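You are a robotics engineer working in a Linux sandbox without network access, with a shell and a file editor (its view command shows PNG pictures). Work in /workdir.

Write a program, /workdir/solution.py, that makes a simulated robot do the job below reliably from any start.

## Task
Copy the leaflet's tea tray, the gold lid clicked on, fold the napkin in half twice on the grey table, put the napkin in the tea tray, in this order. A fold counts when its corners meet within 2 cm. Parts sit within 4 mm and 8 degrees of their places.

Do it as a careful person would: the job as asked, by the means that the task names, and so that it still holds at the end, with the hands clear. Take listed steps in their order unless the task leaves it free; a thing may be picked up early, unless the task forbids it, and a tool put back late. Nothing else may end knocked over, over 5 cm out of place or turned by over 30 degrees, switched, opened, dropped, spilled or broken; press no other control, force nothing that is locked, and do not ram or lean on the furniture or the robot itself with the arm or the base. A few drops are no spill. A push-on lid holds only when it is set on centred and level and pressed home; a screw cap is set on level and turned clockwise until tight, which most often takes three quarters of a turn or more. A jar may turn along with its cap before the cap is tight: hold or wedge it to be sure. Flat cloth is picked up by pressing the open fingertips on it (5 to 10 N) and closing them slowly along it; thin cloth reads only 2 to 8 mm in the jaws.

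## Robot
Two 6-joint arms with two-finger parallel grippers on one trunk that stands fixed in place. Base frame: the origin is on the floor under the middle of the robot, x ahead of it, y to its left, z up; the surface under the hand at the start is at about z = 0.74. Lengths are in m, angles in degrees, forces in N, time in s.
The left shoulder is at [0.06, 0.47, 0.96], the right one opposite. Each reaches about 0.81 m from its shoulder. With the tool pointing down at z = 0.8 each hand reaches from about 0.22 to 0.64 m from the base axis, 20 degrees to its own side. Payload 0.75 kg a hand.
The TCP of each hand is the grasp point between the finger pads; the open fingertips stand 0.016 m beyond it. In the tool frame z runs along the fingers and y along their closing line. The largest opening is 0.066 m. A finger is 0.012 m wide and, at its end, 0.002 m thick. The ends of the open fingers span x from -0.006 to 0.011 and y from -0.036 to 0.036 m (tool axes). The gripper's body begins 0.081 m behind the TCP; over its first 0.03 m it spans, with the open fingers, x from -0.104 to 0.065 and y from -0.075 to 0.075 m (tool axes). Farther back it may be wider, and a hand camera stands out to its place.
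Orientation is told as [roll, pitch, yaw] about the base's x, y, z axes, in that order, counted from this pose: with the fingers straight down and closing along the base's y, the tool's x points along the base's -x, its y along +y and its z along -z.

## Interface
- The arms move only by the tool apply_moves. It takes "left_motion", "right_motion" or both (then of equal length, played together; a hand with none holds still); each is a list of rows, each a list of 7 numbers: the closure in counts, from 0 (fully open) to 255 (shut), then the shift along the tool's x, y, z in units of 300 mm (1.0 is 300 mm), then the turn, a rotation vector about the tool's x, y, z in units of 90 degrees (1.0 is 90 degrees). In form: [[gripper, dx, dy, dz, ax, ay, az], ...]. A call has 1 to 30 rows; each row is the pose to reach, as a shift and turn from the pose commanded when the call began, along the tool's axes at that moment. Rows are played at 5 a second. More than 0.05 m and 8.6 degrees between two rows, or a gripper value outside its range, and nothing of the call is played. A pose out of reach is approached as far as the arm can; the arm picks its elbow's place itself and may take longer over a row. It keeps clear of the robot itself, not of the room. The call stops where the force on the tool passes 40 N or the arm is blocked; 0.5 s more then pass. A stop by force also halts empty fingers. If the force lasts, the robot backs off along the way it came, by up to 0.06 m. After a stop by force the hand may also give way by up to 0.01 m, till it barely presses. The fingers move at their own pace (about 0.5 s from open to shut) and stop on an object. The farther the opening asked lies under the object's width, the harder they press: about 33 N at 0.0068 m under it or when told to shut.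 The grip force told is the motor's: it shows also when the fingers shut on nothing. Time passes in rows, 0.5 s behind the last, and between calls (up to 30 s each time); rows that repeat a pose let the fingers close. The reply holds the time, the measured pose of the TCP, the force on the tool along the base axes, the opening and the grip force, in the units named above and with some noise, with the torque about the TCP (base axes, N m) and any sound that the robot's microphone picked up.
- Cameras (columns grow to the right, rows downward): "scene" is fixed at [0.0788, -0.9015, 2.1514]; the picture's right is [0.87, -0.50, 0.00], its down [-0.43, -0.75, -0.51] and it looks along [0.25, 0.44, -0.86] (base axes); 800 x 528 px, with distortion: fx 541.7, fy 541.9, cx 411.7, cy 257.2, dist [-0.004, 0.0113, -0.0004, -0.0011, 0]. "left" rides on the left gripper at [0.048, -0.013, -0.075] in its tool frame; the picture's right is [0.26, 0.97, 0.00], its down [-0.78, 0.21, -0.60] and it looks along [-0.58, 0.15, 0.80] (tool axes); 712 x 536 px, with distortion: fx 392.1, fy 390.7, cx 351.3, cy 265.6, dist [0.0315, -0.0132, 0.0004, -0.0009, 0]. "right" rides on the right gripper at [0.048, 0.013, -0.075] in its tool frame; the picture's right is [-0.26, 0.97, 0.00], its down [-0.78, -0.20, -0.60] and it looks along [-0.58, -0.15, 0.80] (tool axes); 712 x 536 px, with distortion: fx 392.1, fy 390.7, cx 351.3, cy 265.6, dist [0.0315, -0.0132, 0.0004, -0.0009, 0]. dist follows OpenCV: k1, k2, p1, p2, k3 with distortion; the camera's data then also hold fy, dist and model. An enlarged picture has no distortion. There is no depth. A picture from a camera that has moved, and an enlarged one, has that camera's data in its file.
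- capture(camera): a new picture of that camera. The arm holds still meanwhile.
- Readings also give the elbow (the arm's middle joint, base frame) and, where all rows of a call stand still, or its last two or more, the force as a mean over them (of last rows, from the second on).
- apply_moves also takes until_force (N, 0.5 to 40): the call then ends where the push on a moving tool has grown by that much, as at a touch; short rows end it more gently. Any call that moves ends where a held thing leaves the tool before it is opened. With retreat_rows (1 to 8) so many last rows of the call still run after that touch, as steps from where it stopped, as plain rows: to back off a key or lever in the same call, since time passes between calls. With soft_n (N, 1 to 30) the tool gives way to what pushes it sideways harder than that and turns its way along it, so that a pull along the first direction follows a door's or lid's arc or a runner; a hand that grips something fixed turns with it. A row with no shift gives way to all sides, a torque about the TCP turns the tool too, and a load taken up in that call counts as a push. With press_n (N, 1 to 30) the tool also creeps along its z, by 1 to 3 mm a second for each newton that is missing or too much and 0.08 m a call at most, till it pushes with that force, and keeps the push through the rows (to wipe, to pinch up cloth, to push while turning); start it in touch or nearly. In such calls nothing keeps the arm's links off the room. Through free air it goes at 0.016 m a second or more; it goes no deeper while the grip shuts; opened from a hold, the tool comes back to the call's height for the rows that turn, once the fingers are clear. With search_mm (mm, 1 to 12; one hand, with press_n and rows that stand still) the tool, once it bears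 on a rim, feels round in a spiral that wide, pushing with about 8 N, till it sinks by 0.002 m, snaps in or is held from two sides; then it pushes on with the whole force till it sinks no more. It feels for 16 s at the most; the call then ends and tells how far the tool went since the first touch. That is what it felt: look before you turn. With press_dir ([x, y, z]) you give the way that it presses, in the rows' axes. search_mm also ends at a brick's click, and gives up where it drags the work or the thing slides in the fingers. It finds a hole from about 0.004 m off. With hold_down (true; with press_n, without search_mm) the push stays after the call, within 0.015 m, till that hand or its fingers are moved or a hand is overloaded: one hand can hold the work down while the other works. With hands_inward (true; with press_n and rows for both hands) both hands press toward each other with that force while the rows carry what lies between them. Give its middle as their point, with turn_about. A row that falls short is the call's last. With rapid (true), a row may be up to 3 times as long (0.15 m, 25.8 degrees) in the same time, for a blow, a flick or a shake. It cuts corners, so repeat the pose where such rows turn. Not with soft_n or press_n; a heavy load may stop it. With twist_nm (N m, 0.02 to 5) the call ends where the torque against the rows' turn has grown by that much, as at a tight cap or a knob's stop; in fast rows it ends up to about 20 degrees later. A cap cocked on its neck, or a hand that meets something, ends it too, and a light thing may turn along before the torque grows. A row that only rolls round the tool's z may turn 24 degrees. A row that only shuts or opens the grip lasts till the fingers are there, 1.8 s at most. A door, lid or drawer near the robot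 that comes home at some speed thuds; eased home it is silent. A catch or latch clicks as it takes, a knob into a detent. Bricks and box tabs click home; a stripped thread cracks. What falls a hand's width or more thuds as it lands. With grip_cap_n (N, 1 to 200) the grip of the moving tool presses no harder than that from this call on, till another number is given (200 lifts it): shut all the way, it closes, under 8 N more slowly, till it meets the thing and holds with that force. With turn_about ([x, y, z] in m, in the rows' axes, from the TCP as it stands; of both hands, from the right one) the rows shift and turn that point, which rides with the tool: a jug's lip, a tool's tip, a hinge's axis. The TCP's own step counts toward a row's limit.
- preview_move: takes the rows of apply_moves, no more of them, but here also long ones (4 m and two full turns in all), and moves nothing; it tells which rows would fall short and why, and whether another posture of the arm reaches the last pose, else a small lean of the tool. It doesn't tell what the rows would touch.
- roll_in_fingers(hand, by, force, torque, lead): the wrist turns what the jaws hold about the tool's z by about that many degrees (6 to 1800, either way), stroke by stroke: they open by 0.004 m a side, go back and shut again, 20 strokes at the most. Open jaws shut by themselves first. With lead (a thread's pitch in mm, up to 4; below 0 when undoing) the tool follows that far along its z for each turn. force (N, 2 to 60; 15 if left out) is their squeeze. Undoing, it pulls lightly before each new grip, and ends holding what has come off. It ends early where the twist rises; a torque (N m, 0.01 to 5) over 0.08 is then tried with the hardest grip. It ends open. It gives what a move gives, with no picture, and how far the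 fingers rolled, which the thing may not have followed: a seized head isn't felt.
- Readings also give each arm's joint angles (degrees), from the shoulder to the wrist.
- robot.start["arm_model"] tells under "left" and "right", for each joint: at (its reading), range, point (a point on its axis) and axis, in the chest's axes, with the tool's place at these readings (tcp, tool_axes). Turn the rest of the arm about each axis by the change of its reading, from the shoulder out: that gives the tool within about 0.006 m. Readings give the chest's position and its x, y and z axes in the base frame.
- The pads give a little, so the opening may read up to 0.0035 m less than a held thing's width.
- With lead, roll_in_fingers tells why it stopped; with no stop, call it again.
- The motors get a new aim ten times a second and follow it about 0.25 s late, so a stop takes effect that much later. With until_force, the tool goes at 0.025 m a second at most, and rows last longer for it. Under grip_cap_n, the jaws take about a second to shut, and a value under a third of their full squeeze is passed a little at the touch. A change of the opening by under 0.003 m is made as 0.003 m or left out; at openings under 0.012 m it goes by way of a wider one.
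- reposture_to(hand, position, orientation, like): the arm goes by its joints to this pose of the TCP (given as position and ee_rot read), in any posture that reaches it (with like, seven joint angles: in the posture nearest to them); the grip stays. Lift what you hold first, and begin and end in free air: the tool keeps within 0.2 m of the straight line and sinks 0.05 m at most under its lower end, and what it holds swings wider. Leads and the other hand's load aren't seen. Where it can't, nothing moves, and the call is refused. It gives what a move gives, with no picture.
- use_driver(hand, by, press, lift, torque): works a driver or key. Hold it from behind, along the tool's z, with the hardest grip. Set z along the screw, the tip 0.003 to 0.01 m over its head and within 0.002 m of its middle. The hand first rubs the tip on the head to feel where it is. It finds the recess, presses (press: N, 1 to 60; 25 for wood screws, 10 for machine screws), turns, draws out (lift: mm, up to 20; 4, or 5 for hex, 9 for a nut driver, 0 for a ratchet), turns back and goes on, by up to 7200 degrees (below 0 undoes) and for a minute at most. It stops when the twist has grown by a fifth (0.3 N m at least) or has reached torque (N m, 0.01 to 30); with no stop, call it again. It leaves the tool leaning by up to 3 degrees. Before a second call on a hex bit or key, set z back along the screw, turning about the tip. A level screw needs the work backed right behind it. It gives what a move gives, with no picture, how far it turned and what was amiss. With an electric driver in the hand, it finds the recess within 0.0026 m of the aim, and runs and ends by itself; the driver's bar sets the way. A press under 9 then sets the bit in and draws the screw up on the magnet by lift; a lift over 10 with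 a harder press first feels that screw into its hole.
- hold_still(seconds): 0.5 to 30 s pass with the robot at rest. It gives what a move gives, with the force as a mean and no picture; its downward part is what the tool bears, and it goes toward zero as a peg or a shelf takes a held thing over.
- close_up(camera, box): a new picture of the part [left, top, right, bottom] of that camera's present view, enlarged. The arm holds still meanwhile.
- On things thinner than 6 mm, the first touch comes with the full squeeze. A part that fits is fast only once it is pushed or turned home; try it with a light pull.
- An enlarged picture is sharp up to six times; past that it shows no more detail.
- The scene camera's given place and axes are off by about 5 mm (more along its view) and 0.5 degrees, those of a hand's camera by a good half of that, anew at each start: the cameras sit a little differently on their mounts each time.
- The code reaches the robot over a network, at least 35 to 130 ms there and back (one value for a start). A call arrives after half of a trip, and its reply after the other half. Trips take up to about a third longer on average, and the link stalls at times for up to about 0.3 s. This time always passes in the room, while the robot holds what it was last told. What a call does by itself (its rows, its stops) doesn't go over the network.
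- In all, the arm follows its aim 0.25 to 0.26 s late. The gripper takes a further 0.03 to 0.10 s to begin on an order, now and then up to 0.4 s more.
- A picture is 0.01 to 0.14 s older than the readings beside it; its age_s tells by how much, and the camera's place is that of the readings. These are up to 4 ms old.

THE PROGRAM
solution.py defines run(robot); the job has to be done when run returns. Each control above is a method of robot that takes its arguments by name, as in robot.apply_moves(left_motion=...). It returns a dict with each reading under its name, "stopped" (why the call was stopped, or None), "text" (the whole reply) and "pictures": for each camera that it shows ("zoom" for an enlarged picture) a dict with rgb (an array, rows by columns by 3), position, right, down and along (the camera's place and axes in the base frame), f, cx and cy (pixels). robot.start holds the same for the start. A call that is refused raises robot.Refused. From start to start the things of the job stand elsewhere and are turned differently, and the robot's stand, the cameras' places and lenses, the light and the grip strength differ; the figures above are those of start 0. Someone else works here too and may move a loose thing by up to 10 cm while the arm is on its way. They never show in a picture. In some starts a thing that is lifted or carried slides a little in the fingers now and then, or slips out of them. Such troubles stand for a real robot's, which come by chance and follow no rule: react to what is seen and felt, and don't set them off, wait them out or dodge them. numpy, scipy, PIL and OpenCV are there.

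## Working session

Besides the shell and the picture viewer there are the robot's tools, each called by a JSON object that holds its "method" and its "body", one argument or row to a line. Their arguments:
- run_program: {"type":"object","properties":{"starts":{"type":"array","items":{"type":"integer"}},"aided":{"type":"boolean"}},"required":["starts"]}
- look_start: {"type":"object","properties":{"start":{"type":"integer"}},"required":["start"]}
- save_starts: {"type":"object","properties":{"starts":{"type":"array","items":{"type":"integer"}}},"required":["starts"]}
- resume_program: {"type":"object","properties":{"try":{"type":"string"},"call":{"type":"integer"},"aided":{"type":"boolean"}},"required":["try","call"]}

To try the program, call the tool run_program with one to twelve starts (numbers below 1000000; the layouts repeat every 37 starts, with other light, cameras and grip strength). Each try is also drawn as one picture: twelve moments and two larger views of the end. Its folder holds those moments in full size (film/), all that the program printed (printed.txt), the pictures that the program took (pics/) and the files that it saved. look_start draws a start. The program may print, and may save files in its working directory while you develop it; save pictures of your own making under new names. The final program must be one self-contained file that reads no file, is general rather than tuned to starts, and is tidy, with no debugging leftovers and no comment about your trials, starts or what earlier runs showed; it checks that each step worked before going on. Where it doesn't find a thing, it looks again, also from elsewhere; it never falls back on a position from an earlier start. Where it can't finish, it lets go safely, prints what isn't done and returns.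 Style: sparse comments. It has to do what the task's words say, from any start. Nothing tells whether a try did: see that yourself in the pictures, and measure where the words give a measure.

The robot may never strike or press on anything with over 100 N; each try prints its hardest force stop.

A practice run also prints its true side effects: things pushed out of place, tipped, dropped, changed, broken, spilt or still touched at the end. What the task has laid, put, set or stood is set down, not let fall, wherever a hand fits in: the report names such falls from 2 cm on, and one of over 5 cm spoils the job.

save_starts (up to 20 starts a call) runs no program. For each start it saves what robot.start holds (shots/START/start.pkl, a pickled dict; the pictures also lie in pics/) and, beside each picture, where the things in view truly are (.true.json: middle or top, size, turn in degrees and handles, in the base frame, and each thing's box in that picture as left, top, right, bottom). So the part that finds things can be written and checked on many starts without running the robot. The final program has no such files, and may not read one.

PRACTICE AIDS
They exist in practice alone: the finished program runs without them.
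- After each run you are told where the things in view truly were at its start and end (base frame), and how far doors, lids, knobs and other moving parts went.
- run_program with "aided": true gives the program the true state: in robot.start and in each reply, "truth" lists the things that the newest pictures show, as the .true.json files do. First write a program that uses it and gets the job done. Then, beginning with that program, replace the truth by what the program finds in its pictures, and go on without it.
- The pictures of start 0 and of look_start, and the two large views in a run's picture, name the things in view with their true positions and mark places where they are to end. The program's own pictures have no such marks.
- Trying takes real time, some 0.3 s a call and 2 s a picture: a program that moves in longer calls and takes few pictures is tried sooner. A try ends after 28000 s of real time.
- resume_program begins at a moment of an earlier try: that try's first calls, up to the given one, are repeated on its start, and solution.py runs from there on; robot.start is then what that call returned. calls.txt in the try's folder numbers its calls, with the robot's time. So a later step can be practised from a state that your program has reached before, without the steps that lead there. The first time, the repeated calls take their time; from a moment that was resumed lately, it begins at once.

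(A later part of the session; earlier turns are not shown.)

```bash
cd /workdir; cat src/e_cloth.py
```

```text
CLOTH_Z, CELL, SIDE = TABLE_Z + 0.002, 0.002, 0.343
CLOTH_AREA = (0.12, -0.72), (0.82, 0.42)
RIDGE_OPENING = 0.053
X, Y = np.eye(2)


def turned(vector, degrees):
    return about_z(np.radians(degrees))[:2, :2] @ vector


def heading_of(vector):
    return np.degrees(np.arctan2(vector[1], vector[0]))


def rolled(axes, degrees):
    return turn(np.radians([degrees, 0, 0])) @ axes


def orange(view, colours, redder=0.1):
    tones = np.log((colours + 5) / (view.arm.grey + 5))
    return (tones[..., 0] - tones[..., 2] > 0.5) & (tones[..., 0] - tones[..., 1] > redder) & (colours[..., 0] > 30)


def edge_beyond(view, point, out, z, within):
    """How far beyond the point the cloth ends, or None if that does not show."""
    steps = np.arange(-within, within, 0.0004)
    points = point + np.linspace(-0.016, 0.016, 9)[:, None, None] * turned(out, 90) + steps[:, None] * out
    pixels = view.project(np.dstack([points, np.full(points.shape[:2], z)]))
    cloth, shown = orange(view, view.sample(pixels)), view.shows(pixels)
    ends = cloth[:, :-1] & ~cloth[:, 1:] & shown[:, :-1] & shown[:, 1:]
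    found = [steps[np.flatnonzero(line)[-1]] + 0.0002 for line in ends if line.any()]
    return np.median(found) if len(found) > 2 else None


def cloth_before_fingers(view, offsets):
    """How far the cloth reaches out from the fingertips toward the camera, at offsets along their closing line."""
    place, axes = view.tool
    steps, tip = np.arange(-0.006, 0.025, 0.0004), place + axes @ [0.0086, 0, 0.015]
    points = tip + np.multiply.outer(offsets, at(unit(axes[:2, 1]), 0))[:, None] + steps[:, None] * at(unit(axes[:2, 0]), 0)
    colours = view.sample(view.project(points))
    return np.where(orange(view, colours) & (colours[..., 0] > 45), steps, steps[0]).max(1)


def attempt(step, tries=4):
    for _ in range(tries - 1):
        try:
            return step()
        except Trouble as trouble:
            print(trouble)
    return step()


class Outline:
    """The napkin's outline on the table or in the tray, gathered from pictures."""

    def __init__(self, bench, in_tray=False):
        self.bench, self.in_tray, self.votes = bench, in_tray, 0
        self.rim, self.unseen = np.zeros((0, 2)), np.zeros((0, 2))

    def add(self, view):
        z = CLOTH_Z + 0.008 * self.in_tray
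        points, colours, shown = view.from_above(z, *CLOTH_AREA, CELL)
        rays = unit(view.eye - points)
        slopes = rays / rays[..., 2:]
        wood = self.bench.over_tray(points, 0.008) | self.bench.over_tray(points + TRAY_HEIGHT * slopes, 0.004)
        cloth = np.where(wood, orange(view, colours, 0.33) & self.in_tray, orange(view, colours))
        for thing in self.bench.obstacles():
            offsets, flat = (thing.place - points)[..., :2], slopes[..., :2]
            heights = np.clip((offsets * flat).sum(2) / (norm(flat) ** 2 + 1e-9), 0, thing.place[2] + thing.kind.height - z)
            shown &= norm(offsets - flat * heights[..., None]) > thing.kind.radius + 0.004
        shown &= rays[..., 2] > 0.5
        self.votes = self.votes + np.where(cloth, 1, -1) * shown * (rays[..., 2] / norm(view.eye - points)) ** 3
        blobs = cv2.morphologyEx((self.votes > 0).astype(np.uint8), cv2.MORPH_OPEN, np.ones((3, 3)))
        contours = cv2.findContours(blobs, cv2.RETR_EXTERNAL, cv2.CHAIN_APPROX_NONE)[0]
        contours = [c for c in contours if points[c[:, 0, 1], c[:, 0, 0], 0].min() < 0.62 and len(c) > 30]
        if contours:
            columns, rows = max(contours, key=cv2.contourArea)[:, 0].T
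            self.rim = points[rows, columns, :2]
            self.unseen = self.rim[cv2.dilate((self.votes == 0).astype(np.uint8), np.ones((5, 5)))[rows, columns] > 0]

    def box(self):
        """The axes of the smallest rectangle around it, the first one roughly ahead, and its size along them."""
        axes = about_z(np.radians((cv2.minAreaRect(self.rim.astype(np.float32))[2] + 45) % 90 - 45))[:2, :2]
        return axes, np.ptp(self.rim @ axes, axis=0)

    def corners(self):
        """Near right, far right, far left and near left."""
        return self.rim[np.argmax(self.rim @ self.box()[0] @ box_corners((-1, -1), (1, 1)).T, 0)]

    def corner_near(self, corner, middle):
        near = self.rim[norm(self.rim - corner) < 0.04]
        found = near[np.argmax(near @ (corner - middle))] if len(near) else None
        return None if found is None or np.any(norm(self.unseen - found) < 0.008) else found


class Napkin:
    """Folds the napkin and lays it in the tray. Each fold is made by lifting the cloth at its midline till both halves
    hang, and laying them down together."""

    def __init__(self, bench):
        self.bench, self.arms, self.left, self.right = bench, bench.arms, bench.left, bench.right
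        self.floor = {arm: CLOTH_Z for arm in self.arms}
        self.middle = self.crease = self.outline = None

    def look_at(self, arm, points, heading, outline):
        """Adds a picture that shows the points, from as near and as steep as can be."""
        points, best = np.c_[points, [CLOTH_Z] * len(points)], None
        middle = points.mean(0)
        for distance in (0.16, 0.2, 0.25, 0.3, 0.36, 0.42):
            for swivel in range(-120, 121, 15):
                pose = self.bench.view_pose(arm, middle, distance, swivel)
                if pose and self.bench.free(pose):
                    rays = compose(pose, arm.camera)[0] - points
                    cost = 200 * max(0.025 - arm.margins(pose, points).min(), 0) + 5 * (norm(rays) ** 2 / rays[:, 2]).max()
                    cost += abs(arm.bearing(middle) + swivel - heading) / 150
                    if best is None or cost < best[0]:
                        best = cost, pose
        if best:
            arm.open_to(FULL_OPENING)
            self.bench.travel(arm, best[1])
            arm.resync()
            outline.add(arm.look())
        return outline

    def complete(self, outline, looks=8):
        """Looks wherever the outline is still unseen."""
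        guesses = [(0.4, 0.1), (0.4, -0.1), (0.55, 0.0), (0.3, 0.0), (0.45, 0.25), (0.5, -0.2), (0.3, 0.2), (0.6, 0.15)]
        for swivel, guess in zip([0, 0, 30, -30, 50, -50, 15, -15][:looks], guesses):
            if len(outline.rim) and len(outline.unseen) < 6:
                break
            near = (norm(outline.unseen[:, None] - outline.unseen) < 0.08).sum(1)
            point = at(outline.unseen[np.argmax(near)] if len(near) else guess, CLOTH_Z)
            arm = self.left if point[1] > 0.03 else self.right
            self.bench.park(self.bench.other(arm))
            arm.open_to(FULL_OPENING)
            poses = (self.bench.view_pose(arm, point, distance, angle) for distance in (0.36, 0.25) for angle in (swivel, 0))
            self.bench.travel(arm, next((pose for pose in poses if pose and self.bench.free(pose)), self.bench.rest_pose(arm)))
            outline.add(arm.look())
        if not len(outline.rim):
            raise GiveUp("the napkin was not found")
        return outline

    def find(self):
        self.bench.napkin = self.complete(Outline(self.bench), 5).corners()
        self.middle = self.bench.napkin.mean(0)
        LOG('napkin', (self.bench.napkin * 1000).round().tolist())

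    def above(self, poses, height):
        return {arm: (at(point, self.floor[arm] + height), axes) for arm, (point, axes) in poses.items()}

    def approach(self, poses, opening, height):
        for arm, (tips, axes) in self.above(poses, height).items():
            arm.open_to(opening)
            self.bench.travel(arm, (tips - axes @ PINCH, axes))
            arm.resync()

    def edge_shift(self, arm, point, out, within):
        """How far outward of the expected point the hovering hand sees the cloth's edge."""
        shift = edge_beyond(arm.look(), point, out, self.floor[arm], max(within, 0.02))
        LOG('  edge', arm.side, shift and round(shift * 1000, 1))
        if shift is None or abs(shift) > within:
            raise Trouble("the napkin is not where it was")
        return shift

    def touch_down(self, poses, forces):
        glide([self.above(poses, 0.009)], 0.01)
        for arm, (tips, axes) in self.above(poses, 0.006).items():
            arm.settle(tips - axes @ PINCH, axes, 0.001, 2)
        glide([self.above(poses, 0.001)], 0.003)
        press({arm: forces[arm] for arm in poses})

    def lift(self, arms, height, shift=(0, 0)):
        glide([self.above({arm: (arm.tips()[:2] + shift, arm.pose()[1]) for arm in arms}, height)], 0.007)
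        for arm in arms:
            arm.resync()

    def withdraw(self):
        for arm in self.arms:
            arm.open_to(FULL_OPENING)
            arm.resync()
        glide([{arm: (arm.tips() + [0.02, 0.05 * arm.outward, 0.05], arm.pose()[1]) for arm in self.arms}], 0.025)

    @staticmethod
    def work_jaws(forces, opening, still=(0, 0)):
        """Slowly moves the pressed fingertips to an opening. The finger that lies toward `still` stays where it is."""
        for _ in range(5):
            start, end = max(arm.read("opening") for arm in forces), max(opening, 0.014)
            widths = np.r_[np.linspace(start, end, 2 + int(abs(start - end) / 0.0052)) if abs(start - end) > 0.004 else [], opening]
            shifts = (start - np.r_[widths[1:], opening]) / 2 + 0.003 * np.sign(start - opening)
            poses = {arm: forward(arm.side, arm.aim) for arm in forces}
            plans = {arm: [inverse(arm.side, place + shift * at(still, 0), axes) for shift in shifts] for arm, (place, axes) in poses.items()}
            stopped = send(plans, widths)["stopped"]
            if not stopped or "reach" in stopped:
                break
            for arm in forces:
                arm.open_to(min(other.read("opening") for other in forces))
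            press(forces)
        for arm in forces:
            arm.open_to(opening)

    @staticmethod
    def slide(shifts, force):
        """Presses the fingertips on the cloth and slides them along the table."""
        goals = {arm: arm.tips()[:2] + shift for arm, shift in shifts.items()}
        press(dict.fromkeys(goals, force))
        for _ in range(3):
            shifts = {arm: at(goal - arm.tips()[:2], 0) for arm, goal in goals.items()}
            LOG('  slide', [(shift[:2] * 1000).round(1).tolist() for shift in shifts.values()])
            longest, poses = max(map(norm, shifts.values())), {arm: forward(arm.side, arm.aim) for arm in goals}
            if longest < 0.0015:
                break
            shares = np.linspace(0, 1, 3 + int(longest / 0.008))[1:]
            play({arm: [inverse(arm.side, place + share * shifts[arm], axes) for share in shares] for arm, (place, axes) in poses.items()})

    def undo_pinch(self, forces, why, opening=RIDGE_OPENING, still=(0, 0)):
        press(forces)
        self.work_jaws(forces, opening, still)
        self.lift(forces, 0.05)
        raise Trouble(why)

    @staticmethod
    def holds(arms):
        return min(arm.read("opening") for arm in arms) > 0.0006

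    def pick_up(self, forces, *undoing):
        """Lifts the pinched cloth a little, and lets it go again if a hand is empty."""
        if self.holds(forces):
            self.lift(forces, 0.02)
            if self.holds(forces):
                return
            self.lift(forces, 0.001)
        self.undo_pinch(forces, "the napkin was not caught", *undoing)

    def lay(self, pose, way, pace):
        """Runs the hands briskly along a way of (ahead, height), so that the hanging cloth trails out flat behind them."""
        for arm in self.arms:
            arm.resync()
        run = np.r_[0, np.cumsum(norm(np.diff(way, axis=0)))]
        marks = np.r_[np.linspace(0, run[-1] - 0.012, 1 + int(np.ceil((run[-1] - 0.012) / pace)))[1:], run[-1] - 0.003, run[-1]]
        stops = [pose(np.interp(mark, run, way[:, 0]), np.interp(mark, run, way[:, 1]), mark / run[-1]) for mark in marks]
        plans = {arm: arm.aims_for([arm.drawn_in(tips - axes @ PINCH, axes) for tips, axes in (stop[arm] for stop in stops)]) for arm in self.arms}
        if send(plans, rapid=True)["stopped"]:
            glide(stops[-1:], 0.02)

    def side_axes(self, arm, point, heading, lean):
        """Axes leaning toward a heading, by as much more as the reach needs."""
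        for more in range(0, 26, 2):
            axes = hand_axes(heading, lean + more)
            if arm.reaches(at(point, CLOTH_Z) - axes @ PINCH, axes, 0.007):
                break
        return axes

    def side_middle(self, arm, corners, heading):
        """The middle of the edge on the hand's side, as that hand sees it from close by."""
        expected = corners[2:] if arm is self.left else corners[:2]
        outline, found = self.look_at(arm, expected, heading, Outline(self.bench)), []
        for corner in expected:
            seen = outline.corner_near(corner, corners.mean(0))
            if seen is None:
                seen = self.look_at(arm, [corner], heading, Outline(self.bench)).corner_near(corner, corners.mean(0))
            if seen is None or norm(seen - corner) > 0.025:
                raise Trouble("the napkin is not where it was")
            found.append(seen)
        LOG('  corners', arm.side, ((found - expected) * 1000).round().tolist(), round(norm(found[0] - found[1]) * 1000))
        return np.mean(found, 0)

    def pinch_flat(self):
        """Pinches up the flat napkin's midline at its left and right edges."""
        corners = self.complete(Outline(self.bench)).corners()
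        along, poses = unit(corners[1] + corners[2] - corners[0] - corners[3]), {}
        outs = {arm: arm.outward * turned(along, 90) for arm in self.arms}
        for arm, out in outs.items():
            self.bench.park(self.bench.other(arm))
            point = self.side_middle(arm, corners, heading_of(-out)) - 0.015 * out + V['o' + arm.side] * along
            poses[arm] = point, self.side_axes(arm, point, heading_of(-out), 14)
        self.approach(poses, RIDGE_OPENING, 0.03)
        for arm, out in outs.items():
            shift = self.edge_shift(arm, poses[arm][0] + 0.015 * out, out, 0.019)
            poses[arm] = poses[arm][0] + (shift - np.clip(shift, -0.004, 0.009)) * out, poses[arm][1]
        forces = dict.fromkeys(self.arms, 7)
        self.touch_down(poses, forces)
        self.work_jaws(forces, 0)
        LOG('PINCH 1', [arm.read('opening') for arm in self.arms], [np.round(arm.tips() * 1000).tolist() for arm in self.arms])
        for arm, (_, axes) in poses.items():
            self.floor[arm] = arm.tips()[2] - 0.001 - 0.005 * abs(axes[2, 0])
        span = norm(self.left.tips() - self.right.tips())
        self.pick_up(forces)
        return min(corners[:, 0].min(), self.bench.tray.place[0] - TRAY_HALF[0]), span

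    def fold_once(self):
        near, span = attempt(self.pinch_flat)
        half, self.middle = span / 2 + 0.0015, np.array([max(0.275, near - 0.008) + SIDE / 4, 0.05])

        def pose(ahead, height, share=0.0):
            tilt = about_y(np.radians(8 * max(2 * share - 1, 0)))
            return {arm: arm.tilted(at(self.middle + [ahead - 0.131, arm.outward * half], self.floor[arm] + height),
                                    tilt @ hand_axes(-90 * arm.outward, 14), -X) for arm in self.arms}

        glide([{arm: arm.tilted(at(arm.tips(), TABLE_Z + 0.187), arm.pose()[1], X) for arm in self.arms}], 0.012)
        glide([pose(0, 0.185), pose(0, 0.165)], 0.012)
        self.lay(pose, np.array([(0, 0.165), (0.085, 0.151), (0.125, 0.122), (0.17, 0.072), (0.215, 0.014)]), 0.04)
        glide([pose(0.227, 0.005)], 0.005)
        send({arm: [arm.aim] for arm in self.arms}, [0.018])
        glide([pose(0.251, 0.009, 1), pose(0.255, 0.04)], 0.008)
        self.withdraw()
        self.bench.park(self.left)

    def see_strip(self):
        """The middles of the once folded napkin's open edge and crease, and the direction of its length."""
        outline = Outline(self.bench)
        self.bench.park(self.left)
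        self.look_at(self.right, self.middle + box_corners((-0.086, -0.172), (0.086, -0.02)), 30, outline)
        self.bench.park(self.right)
        self.look_at(self.left, self.middle + box_corners((-0.086, -0.02), (0.086, 0.172)), 0, outline)
        corners = self.complete(outline).corners()
        self.middle, along = corners.mean(0), unit(corners[2] + corners[3] - corners[0] - corners[1])
        depths, lengths = (outline.rim - self.middle) @ turned(along, -90), (outline.rim - self.middle) @ along
        size = outline.box()[1]
        LOG('  strip', (size * 1000).round(), round(heading_of(along)), (self.middle * 1000).round()); GAPS('FOLD 1')
        if size[0] > SIDE / 2 + 0.06 or abs(size[1] - SIDE) > 0.06:
            raise GiveUp("the first fold went wrong")
        middles = []
        for side in (-1, 1):
            edge = np.median(depths[(abs(lengths) < 0.03) & (depths * side > 0)])
            ends = lengths[abs(depths - edge + side * 0.028) < 0.008]
            middles.append(self.middle + edge * turned(along, -90) + (ends.max() + ends.min()) / 2 * along)
        LOG('  skew', round((middles[1] - middles[0]) @ along * 1000, 1))
        return *middles, along

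    def pinch_strip(self):
        """Pinches up the strip's midline at the crease, and so near the open edge that the fingers drag both layers."""
        left, right = self.arms
        near, far, along = self.see_strip()
        across, forces = turned(along, -90), {left: 9, right: 7}
        poses = {left: (far - V['li'] * across + V['dl'] * along, hand_axes(heading_of(across), 6)),
                 right: (near + (V['in'] + 0.0022) * across + V['dr'] * along, hand_axes(heading_of(across) + 2, 40))}
        self.approach(poses, RIDGE_OPENING, 0.025)
        shift, touching = self.edge_shift(right, near, -across, 0.012), self.arms
        for again in (True, True, False):
            poses[right] = poses[right][0] - shift * across, poses[right][1]
            self.touch_down({arm: poses[arm] for arm in touching}, forces)
            insets = cloth_before_fingers(right.look(), np.array([-1, 1]) * (right.read("opening") / 2 - 0.003))
            LOG('  inset', (insets * 1000).round(1))
            shift, touching = np.clip(insets.mean() - V['in'] - 0.0005, -0.004, 0.004), [right]
            if not again or abs(shift) < 0.0016:
                break
            self.lift(touching, 0.012)
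        LOG('  pressed', [((a.tips()[:2] - poses[a][0]) * 1000).round(1).tolist() for a in self.arms])
        self.work_jaws(forces, 0)
        reaches = cloth_before_fingers(right.look(), np.array([-12, 12, -3, -1.5, 0, 1.5, 3]) / 1000)
        GAPS('2 pinched'); LOG('  notch', (reaches * 1000).round(), [arm.read('opening') for arm in self.arms], [((a.tips()[:2] - poses[a][0]) * 1000).round(1).tolist() for a in self.arms])
        if reaches[:2].min() - reaches[2:].min() < 0.004:
            self.undo_pinch(forces, "the fingers did not catch both layers")
        tips = left.tips(), right.tips()
        self.pick_up(forces)
        return tips

    def fold_again(self):
        (left, right), (far, near) = self.arms, attempt(self.pinch_strip, 5)
        half = norm(far - near) / 2 - 0.001
        x, start, end = near[0] + half, (far + near)[1] / 2, 0.02

        def pose(ahead, height, share=0.0):
            y = end + 0.215 - ahead
            roll = 10 * share + V['pre'] * np.clip(height / 0.15, 0, 1)
            axes = {left: rolled(hand_axes(0, np.interp(y, (0.02, 0.12), (16, 6))), roll), right: rolled(hand_axes(0, 40), roll)}
            return {arm: arm.tilted(np.array([x + arm.outward * half, y, self.floor[arm] + height]), axes[arm], Y) for arm in self.arms}

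        ahead = end + 0.215 - start
        glide([pose(ahead, 0.05), pose(ahead - 0.01, 0.12), pose(ahead - 0.02, 0.19)], 0.012)
        right.look(); GAPS('2 hang0')  #D
        glide([pose(0, 0.186), pose(0, 0.168)], 0.012)
        self.lay(pose, np.array([(0, 0.168), (0.095, 0.144), (0.132, 0.119), (0.17, 0.072), (0.215, 0.016 + 0.3 * V['drag'])]), 0.045)
        right.look(); GAPS('2 laid')  #D
        stop = 0.211 + V['drag']
        glide([pose(stop - 0.015, V['h2'] + 0.002, 1), pose(stop, V['h2'], 1)], 0.008)
        right.look(); GAPS('2 down')  #D
        self.middle = np.array([x, end - V['drag'] + 0.07])
        self.crease = (left.tips() + right.tips())[1] / 2  #D
        send({arm: [arm.aim] for arm in self.arms}, [0.024])
        glide([pose(stop, 0.05)], 0.008)
        self.withdraw()
        self.see_square()

    def see_square(self):
        self.bench.park(self.right)
        self.outline = self.complete(self.look_at(self.left, self.middle + box_corners((-0.1, -0.1), (0.1, 0.1)), -50, Outline(self.bench)))
        self.middle = self.outline.corners().mean(0)
        self.bench.park(self.left)
        LOG('  square', (self.outline.box()[1] * 1000).round(), ((self.outline.corners() - [0, self.crease]) * 1000).round().tolist()); GAPS('FOLD 2')
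        if self.outline.box()[1].max() > SIDE / 2 + 0.045:
            raise GiveUp("the second fold went wrong")

    def scoop(self):
        """Takes the last crease from the side, with one finger under it, so that all layers are gripped alike."""
        arm, rim, opening = self.right, self.outline.rim, 0.05
        x = self.outline.corners()[:2, 0].mean()
        edge = np.array([x, rim[abs(rim[:, 0] - x) < 0.02, 1].min() + 0.008])
        axes, floor = rolled(hand_axes(0, 4), 40), self.floor[arm]

        def pose(ahead, height, width=opening):
            return at(edge + ahead * Y, floor + height) + width / 2 * axes[:, 1] - axes @ PINCH, axes

        arm.open_to(opening)
        self.bench.travel(arm, pose(-0.028, 0.026))
        arm.resync()
        edge = edge - self.edge_shift(arm, edge, -Y, 0.028) * Y
        arm.move(pose(-0.016, 0.008), step=0.01)
        arm.settle(*pose(-0.015, 0.006), 0.001, 2)
        arm.move(pose(-0.014, -0.001), step=0.003)
        press({arm: 3})
        floor += (arm.pose()[0] - pose(0, 0)[0])[2]
        arm.move(pose(-0.012, 0.002), pose(V['under'], 0.001), step=0.005)
        LOG('  under', round((floor - self.floor[arm]) * 1000, 1), np.round((arm.pose()[0] - pose(V['under'], 0)[0]) * 1000, 1), arm.read('wrist_force'))
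        widths = np.r_[np.linspace(opening, 0.014, 8), 0]
        send({arm: arm.aims_for([pose(V['under'], -0.002, width) for width in np.r_[widths[1:-1], 0.005, 0.004]])}, widths)
        arm.open_to(0)
        LOG('PINCH 3', arm.read('opening'), np.round((arm.tips() - at(edge, self.floor[arm])) * 1000, 1), arm.read('wrist_force'))
        self.lift([arm], 0.02)

    def let_crease_go(self):
        arm = self.right
        arm.set_opening(0.028)
        arm.resync()
        glide([{arm: (arm.tips() + [0, -0.015, 0.03], arm.pose()[1])}, {arm: (arm.tips() + [0, -0.03, 0.06], arm.pose()[1])}], 0.008)

    def carry_over(self):
        """Draws the folded napkin by its last crease over the rim into the basin."""
        self.scoop()
        arm, tray, xs = self.right, self.bench.tray, self.outline.rim[:, 0]
        x = BASIN[:, 0].mean() + 0.004 + np.clip(arm.tips()[0] - (xs.min() + xs.max()) / 2, -0.005, 0.015)

        def pose(y, height):
            return {arm: arm.tilted(self.bench.on_tray([x, y, height]), tray.axes @ rolled(hand_axes(0, 8), 30), Y)}

        self.lift([arm], 0.035, -0.01 * Y)
        glide([pose(min(TRAY_HALF[1] + 0.03, arm.tips()[1] - tray.place[1] - 0.05), 0.04)], 0.01)
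        arm.look(); LOG('HELD', arm.read('opening')); GAPS('3 before')  #D
        if self.holds([arm]):
            glide([pose(0.09, 0.042), pose(-0.03, 0.037), pose(-0.075, 0.025)], 0.01)
            arm.look(); GAPS('3 laid')  #D
        self.let_crease_go()

    def see_in_tray(self):
        tray, outline = self.bench.tray, Outline(self.bench, True)
        points = tray.place[:2] + box_corners(BASIN[0], BASIN[1] - [0, 0.03]) @ tray.axes[:2, :2].T
        for heading in (20, 70, -30):
            self.look_at(self.right, points, heading, outline)
            if len(outline.rim) and len(outline.unseen) < 6:
                break
            points = outline.unseen[::5] if len(outline.unseen) else points
        if not len(outline.rim) or outline.box()[1].min() < SIDE / 4:
            self.complete(self.look_at(self.right, self.middle + box_corners((-0.1, -0.1), (0.1, 0.1)), 20, outline))
        self.outline, self.middle = outline, outline.rim.mean(0)
        LOG('  in tray', ((self.extent() - BASIN) * 1000).round().tolist(), (outline.box()[1] * 1000).round(), len(outline.unseen)); GAPS('IN TRAY')

    def extent(self):
        """The napkin's least and greatest x and y in the tray's frame."""
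        rim = (self.outline.rim - self.bench.tray.place[:2]) @ self.bench.tray.axes[:2, :2]
        return np.array([rim.min(0), rim.max(0)])

    def shove(self, spot, shift):
        """Slides the napkin by a spot that lies in the basin; both are given in the tray's frame."""
        arm = self.right
        self.floor[arm], floor = self.floor[arm] + TRAY_HEIGHT - SOCKET_DEPTH, self.floor[arm]
        poses = {arm: (self.bench.on_tray(at(spot, 0))[:2], hand_axes(20, 6))}
        self.approach(poses, 0.012, 0.04)
        glide([self.above(poses, 0.012), self.above(poses, 0.003)], 0.008)
        goal = np.clip(spot + shift, BASIN[0] + 0.025, BASIN[1] - 0.025)
        self.slide({arm: (self.bench.on_tray(at(goal, 0)) - arm.tips())[:2]}, 4)
        self.lift([arm], 0.06)
        self.floor[arm] = floor

    def put_in_tray(self):
        for _ in range(6):
            self.bench.look_for_tray()
            try:
                self.carry_over()
            except Trouble as trouble:
                print(trouble)
            else:
                if self.settle_in_basin():
                    return
                print("the napkin slipped out")
            self.see_square()
        raise GiveUp("the folded napkin could not be picked up")

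    def settle_in_basin(self):
        """Slides the napkin off the rim if need be. False if it has not got into the tray."""
        for _ in range(4):
            self.see_in_tray()
            self.bench.look_for_tray()
            low, high = self.extent()
            if low[1] > BASIN[1, 1] - 0.04:
                return False
            if np.all(low > BASIN[0] - 0.012) and np.all(high < BASIN[1] + 0.012):
                return True
            self.shove(np.array([low[0] + SIDE / 4, low[1] + 0.03]), BASIN.mean(0) - (low + high) / 2)
        raise GiveUp("the napkin does not lie within the basin")
```

```bash
cd /workdir; cat src/a_kin.py src/c_arm.py
```

```text
import cv2
import numpy as np
from scipy.optimize import least_squares
from scipy.spatial.transform import Rotation

UP = np.array([0.0, 0.0, 1.0])
DOWN_AXES = np.diag([-1.0, 1.0, -1.0])
SHOULDER = {"left": np.array([0.06, 0.47, 0.96]), "right": np.array([0.06, -0.47, 0.96])}
UPPER_ARM, FOREARM, HAND = np.array([0.0595, 0.0, 0.3]), 0.3, 0.2
JOINT_LOW = np.radians([-170, -100, 14, -170, 8, -170])
JOINT_HIGH = np.radians([170, 68, 172, 170, 122, 170])
REACH, FULL_OPENING = 0.598, 0.066
BIAS_SPREAD = 0.03
STIFFNESS = np.array([216.0, 216, 216, 72, 72, 72])
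PINCH = np.array([0.0035, 0.0, 0.015])


class Trouble(Exception):
    """A step did not work, and may be tried again."""


class Slipped(Trouble):
    """A part is neither in the fingers nor where it should be."""


class GiveUp(Exception):
    """The job cannot be finished."""


def norm(v):
    return np.linalg.norm(v, axis=-1)


def unit(v):
    return v / (norm(v)[..., None] + 1e-12)


def at(xy, z):
    return np.array([xy[0], xy[1], z])


def cross(a, b):
    return a[..., 0] * b[..., 1] - a[..., 1] * b[..., 0]


def compose(outer, inner):
    return outer[0] + outer[1] @ inner[0], outer[1] @ inner[1]


def relative(frame, pose):
    return frame[1].T @ (pose[0] - frame[0]), frame[1].T @ pose[1]


def swing(a, b):
    """The shortest turn that takes direction a to b."""
    normal = np.cross(a, b)
    return turn(unit(normal if norm(normal) > 1e-9 else np.array([1.0, 0, 0])) * np.arctan2(norm(normal), a @ b))


def axes_about(axis):
    return swing(UP, axis)


def turn(vector):
    return cv2.Rodrigues(np.asarray(vector, float))[0]


def turn_vector(matrix):
    return Rotation.from_matrix(matrix).as_rotvec()


def about_y(a):
    return turn([0, a, 0])


def about_z(a):
    return turn([0, 0, a])


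def hand_axes(heading, lean=0.0, spin=0.0):
    """Tool axes with the fingers leaning from straight down toward the heading (degrees)."""
    a, b, c = np.radians([heading, lean, spin])
    return about_z(a) @ about_y(-b) @ about_z(c) @ DOWN_AXES


def forward(side, q):
    upper = about_z(q[0]) @ about_y(q[1])
    fore = upper @ about_y(q[2])
    axes = fore @ about_z(q[3]) @ about_y(q[4]) @ about_z(q[5])
    return SHOULDER[side] + upper @ UPPER_ARM + FOREARM * fore[:, 2] + HAND * axes[:, 2], axes


def joint_axes(side, q):
    """A point on each joint's axis, and the axes."""
    frames = [about_z(q[0])]
    for about, angle in zip((about_y, about_y, about_z, about_y, about_z), q[1:]):
        frames.append(frames[-1] @ about(angle))
    elbow = SHOULDER[side] + frames[1] @ UPPER_ARM
    wrist = elbow + FOREARM * frames[2][:, 2]
    return np.array([SHOULDER[side]] * 2 + [elbow] * 2 + [wrist] * 2), np.array([f[:, i] for f, i in zip(frames, (2, 1, 1, 2, 1, 2))])


def inverse(side, place, axes):
    wrist = place - HAND * axes[:, 2] - SHOULDER[side]
    span, upper, crook = norm(wrist), norm(UPPER_ARM), np.arctan2(UPPER_ARM[0], UPPER_ARM[2])
    rise = np.arccos(np.clip((upper ** 2 + span ** 2 - FOREARM ** 2) / (2 * upper * span), -1, 1))
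    bend = np.arccos(np.clip((span ** 2 - upper ** 2 - FOREARM ** 2) / (2 * upper * FOREARM), -1, 1))
    q = [np.arctan2(wrist[1], wrist[0]), np.arctan2(norm(wrist[:2]), wrist[2]) - rise - crook, bend + crook]
    m = (about_z(q[0]) @ about_y(q[1] + q[2])).T @ axes
    return np.array(q + [np.arctan2(m[1, 2], m[0, 2]), np.arccos(np.clip(m[2, 2], -1, 1)), np.arctan2(m[2, 1], -m[2, 0])])


def joint_slack(q):
    """How far each joint's aim lies from the joint under gravity, and the half width of its friction band."""
    upper, fore, hand = np.sin([q[1] + 0.196, q[1] + q[2], q[1] + q[2] + q[4]])
    shoulder = 0.92 * upper + 0.6 * fore + 0.14 * hand
    sag = [0, -shoulder, -0.6 * fore - 0.1 * hand, 0, -0.4 * hand, 0]
    band = [0.26, 0.1 + 0.57 * abs(shoulder), 0.52, 0.2, 0.2, 0.35]
    return np.radians(sag), np.radians(band)


def hand_points(opening):
    """Points on the outside of the fingers, the camera and the gripper's body, in the tool frame."""
    points = []
    for s in (0, 0.006, 0.012, 0.02, 0.03, 0.04, 0.052, 0.065, 0.08):
        for x in np.linspace(-0.0012 - 0.36 * s, 0.0086 + 0.205 * s, 3):
            points += [(x, side * (opening / 2 + y), 0.015 - s) for side in (1, -1) for y in (0.1 * s, 0.0023 + 0.42 * s)]
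    points += [(x, y, -0.07) for x in (0.035, 0.05, 0.065) for y in (-0.03, -0.01, 0.01, 0.03)]
    points += [(x, y, -0.081) for x in np.linspace(-0.104, 0.03, 7) for y in np.linspace(-0.075, 0.075, 7)]
    points += [(0.065, y, z) for y in np.linspace(-0.06, 0.06, 5) for z in (-0.081, -0.11, -0.14)]
    return np.array(points)


def body_points(kind):
    a, z = (g.ravel() for g in np.meshgrid(np.linspace(0, 2 * np.pi, 12, endpoint=False), np.linspace(0, kind.height, 4)))
    return np.c_[kind.radius * np.cos(a), kind.radius * np.sin(a), z]


class Arm:
    """One arm, moved in calibrated coordinates, with its joints' sag and friction fed forward."""

    STILL = np.radians([0.025, 0.025, 0.035, 0.08, 0.08, 0.25])

    def __init__(self, robot, readings, side):
        self.robot, self.readings, self.side = robot, readings, side
        self.shoulder, self.outward = SHOULDER[side], 1 if side == "left" else -1
        s = self.outward
        sight = np.array([[0.256 * s, 0.967, 0], [-0.7755, 0.205 * s, -0.597], [-0.577, 0.153 * s, 0.802]]).T
        self.camera = np.array([0.048, -0.013 * s, -0.075]), turn(turn_vector(sight))
        self.bias = np.zeros(6)
        self.greys, self.grey = [], np.array([145.0, 150.0, 150.0])
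        self.grip, self.held, self.origin, self.snapped = 0.0, None, None, False
        self.aim, self.synced = None, False
        self.guess_aim()
        camera, share = View(robot.start["pictures"][side], self).fit_camera()
        if share > 0.6:
            self.camera = camera
        self.first = View(robot.start["pictures"][side], self)
        self.room = cv2.distanceTransform(self.first.clear.astype(np.uint8), cv2.DIST_L2, 3)

    def read(self, name):
        return self.readings[f"{self.side}_{name}"]

    def joints(self):
        axes = Rotation.from_euler("xyz", self.read("ee_rot"), degrees=True).as_matrix() @ DOWN_AXES
        return inverse(self.side, np.array(self.read("position")), axes)

    def pose(self):
        return forward(self.side, self.joints() + self.bias)

    def bearing(self, place):
        return np.degrees(np.arctan2(place[1] - self.shoulder[1], place[0] - self.shoulder[0]))

    def span(self, place, axes):
        return norm(place - HAND * axes[:, 2] - self.shoulder)

    def reaches(self, place, axes, margin=0.0):
        if self.span(place, axes) > REACH - margin:
            return False
        q = inverse(self.side, place, axes)
        return bool(np.all(q > JOINT_LOW + 8 * margin) and np.all(q < JOINT_HIGH - 8 * margin))

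    def drawn_in(self, place, axes):
        """The pose, pulled toward the shoulder if it is out of reach."""
        inward = at(unit((self.shoulder - place + HAND * axes[:, 2])[:2]), 0)
        for _ in range(300):
            if self.span(place, axes) < REACH - 0.001 and inverse(self.side, place, axes)[1] < JOINT_HIGH[1]:
                break
            place = place + 0.001 * inward
        return place, axes

    def tilted(self, tips, axes, toward, margin=0.004):
        """The fingertips' pose, tilted toward a direction as little as the reach needs."""
        pivot = np.cross(UP, at(toward, 0))
        turned = (turn(pivot * np.radians(angle)) @ axes for angle in sorted(range(-60, 61), key=abs))
        return tips, next((t for t in turned if self.reaches(tips - t @ PINCH, t, margin)), axes)

    def margins(self, pose, points):
        """How far the points would show from the picture's border and the open fingers, at their own distance."""
        eye, axes = compose(pose, self.camera)
        local = (points - eye) @ axes
        spots = local[:, :2] / np.maximum(local[:, 2:], 0.01) * self.first.f + self.first.centre
        columns, rows = np.clip(spots, 0, np.array(self.room.shape[::-1]) - 1).astype(int).T
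        return self.room[rows, columns] * norm(local) / self.first.f

    def note(self, reply):
        if "out of reach" in reply["text"]:
            reply["stopped"] = reply["stopped"] or "a pose was out of reach"
        self.snapped |= "snap" in str(reply.get("heard"))
        self.readings.update(reply)
        return reply

    def look(self):
        view = View(self.robot.capture(camera=self.side)["pictures"][self.side], self)
        view.note_grey()
        return view

    def guess_aim(self):
        q = self.joints()
        self.aim, self.synced = q + joint_slack(q)[0], False

    def resync(self):
        """Makes the commanded pose known again; only in free air."""
        if self.synced:
            return
        self.guess_aim()
        place, axes = forward(self.side, self.aim)
        angles = Rotation.from_matrix(axes @ DOWN_AXES).as_euler("xyz", degrees=True)
        try:
            self.note(self.robot.reposture_to(hand=self.side, position=place.tolist(), orientation=angles.tolist(),
                                              like=self.read("joint angles")))
            self.synced = True
        except self.robot.Refused:
            pass

    def line(self, stops, step=0.036, start=None):
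        """Poses along straight lines through the stops, one a row, slowing down at each stop."""
        place, axes = start or self.pose()
        poses = []
        for i, (goal, goal_axes) in enumerate(stops):
            rotation = turn_vector(goal_axes @ axes.T)
            count = int(np.ceil(max(norm(goal - place) / step, np.degrees(norm(rotation)) / 6.5) + 1e-6))
            shares = np.arange(1, count + 1) / count
            if norm(goal - place) / count > (0.004 if i == len(stops) - 1 else 0.016):
                shares = np.r_[0.35 / count, shares[:-1], 1 - 0.4 / count, 1 - 0.1 / count, 1]
            poses += [self.drawn_in(place + s * (goal - place), turn(s * rotation) @ axes) for s in shares]
            place, axes = goal, goal_axes
        return poses

    def aims_for(self, poses, trim=False):
        q = self.joints()
        sag, band = joint_slack(q)
        lead = self.aim - q - sag
        excess = (lead - np.clip(lead, -band, band)) * trim
        aims, anchor, lead = [], q, np.zeros(6)
        for place, axes in poses:
            goal = inverse(self.side, place, axes) - self.bias
            moving = abs(goal - anchor) > self.STILL
            lead = np.where(moving, np.sign(goal - anchor), lead)
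            anchor = np.where(moving, goal, anchor)
            sag, band = joint_slack(goal)
            aims.append(goal + sag + band * lead + excess * (excess * lead > 0))
        return aims

    def row_for(self, aim):
        shift, axes = relative(forward(self.side, self.aim), forward(self.side, aim))
        return [self.grip, *(shift / 0.3).tolist(), *(turn_vector(axes) / (np.pi / 2)).tolist()]

    def move(self, *stops, step=0.036, **options):
        return play({self: self.aims_for(self.line(stops, step))}, **options)

    def settle(self, place, axes, within=0.0007, tries=4):
        for _ in range(tries):
            if norm(self.pose()[0] - place) < within and norm(turn_vector(axes @ self.pose()[1].T)) < 0.012:
                break
            play({self: self.aims_for(self.line([(place, axes)], 0.012), trim=True)})

    def creep_up(self, millimetres):
        place, axes = self.pose()
        play({self: self.aims_for([(place + step / 1000 * UP, axes) for step in range(1, millimetres + 1)])})

    def pressing_aim(self, force):
        """The aim at which the fingertips press straight down from where they are, driven by the shoulder alone."""
        q = self.joints()
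        points, pivots = joint_axes(self.side, q + self.bias)
        sag, band = joint_slack(q)
        return q + sag - force * np.cross(pivots, self.tips() - points)[:, 2] / STIFFNESS + band * [0, 1, 0, 0, 0, 0]

    def tips(self):
        place, axes = self.pose()
        return place + axes @ PINCH

    def relax(self):
        """Stops pressing on whatever the hand touches."""
        q = self.joints()
        return play({self: [q + joint_slack(q)[0]]})

    def open_to(self, opening):
        self.grip = float(np.clip(255 * (1 - opening / FULL_OPENING), 0, 255))

    def set_opening(self, opening, **options):
        self.open_to(opening)
        return play({self: [self.aim]}, **options)

    def feel(self, rows, **options):
        """Plays rows under force control, after which the commanded pose is no longer known."""
        reply = self.note(self.robot.apply_moves(**{f"{self.side}_motion": rows}, **options))
        self.guess_aim()
        return reply


def play(plans, **options):
    """Plays joint aims, a row each, for one arm or both."""
    arms = list(plans)
    steps = [np.array([arm.aim for arm in arms])]
    for i in range(max(len(aims) for aims in plans.values())):
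        last, aims = steps[-1], np.array([plans[arm][min(i, len(plans[arm]) - 1)] for arm in arms])
        for count in range(1 + int(abs(aims - last).max() / 0.3), 99):
            between = np.linspace(last, aims, count + 1)
            changes = [relative(forward(arm.side, a[k]), forward(arm.side, b[k])) for k, arm in enumerate(arms) for a, b in zip(between, between[1:])]
            if all(norm(shift) < 0.047 and norm(turn_vector(axes)) < 0.14 for shift, axes in changes):
                break
        steps += list(between[1:])
    for begin in range(1, len(steps), 30):
        reply = send({arm: [aims[i] for aims in steps[begin:begin + 30]] for i, arm in enumerate(arms)}, **options)
        if reply["stopped"]:
            break
    return reply


def send(plans, openings=None, **options):
    """One call with the joint aims as they are, and with an opening for each row if these are given."""
    rows = {f"{arm.side}_motion": [] for arm in plans}
    for arm, aims in plans.items():
        for i, aim in enumerate(aims):
            if openings is not None:
                arm.open_to(openings[i])
            rows[f"{arm.side}_motion"].append(arm.row_for(aim))
    reply = arm.note(arm.robot.apply_moves(**rows, **options))
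    for arm, aims in plans.items():
        arm.aim = aims[-1]
        if reply["stopped"]:
            arm.guess_aim()
    return reply


def glide(stops, step):
    """Takes the fingertips of one hand, or of both in step, through stops: {arm: (fingertips, axes)}."""
    now = {arm: (arm.tips(), arm.pose()[1]) for arm in stops[0]}
    poses = {arm: [] for arm in now}
    for stop in stops:
        turns = {arm: turn_vector(stop[arm][1] @ now[arm][1].T) for arm in now}
        count = 1 + int(max(max(norm(stop[arm][0] - now[arm][0]) / step, np.degrees(norm(turns[arm])) / 4) for arm in now))
        shares = np.arange(1, count + 1) / count
        if stop is stops[-1]:
            shares = np.r_[shares[:-1], 1 - 0.4 / count, 1 - 0.1 / count, 1]
        for arm, (tips, axes) in now.items():
            for share in shares:
                turned = turn(share * turns[arm]) @ axes
                poses[arm].append(arm.drawn_in(tips + share * (stop[arm][0] - tips) - turned @ PINCH, turned))
        now = stop
    return play({arm: arm.aims_for(poses[arm]) for arm in poses})


def press(forces):
    """Presses the fingertips straight down where they touch."""
    aims = {arm: arm.pressing_aim(force) for arm, force in forces.items()}
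    return play({arm: [*np.linspace(arm.aim, aim, 4)[1:], aim] for arm, aim in aims.items()})
```

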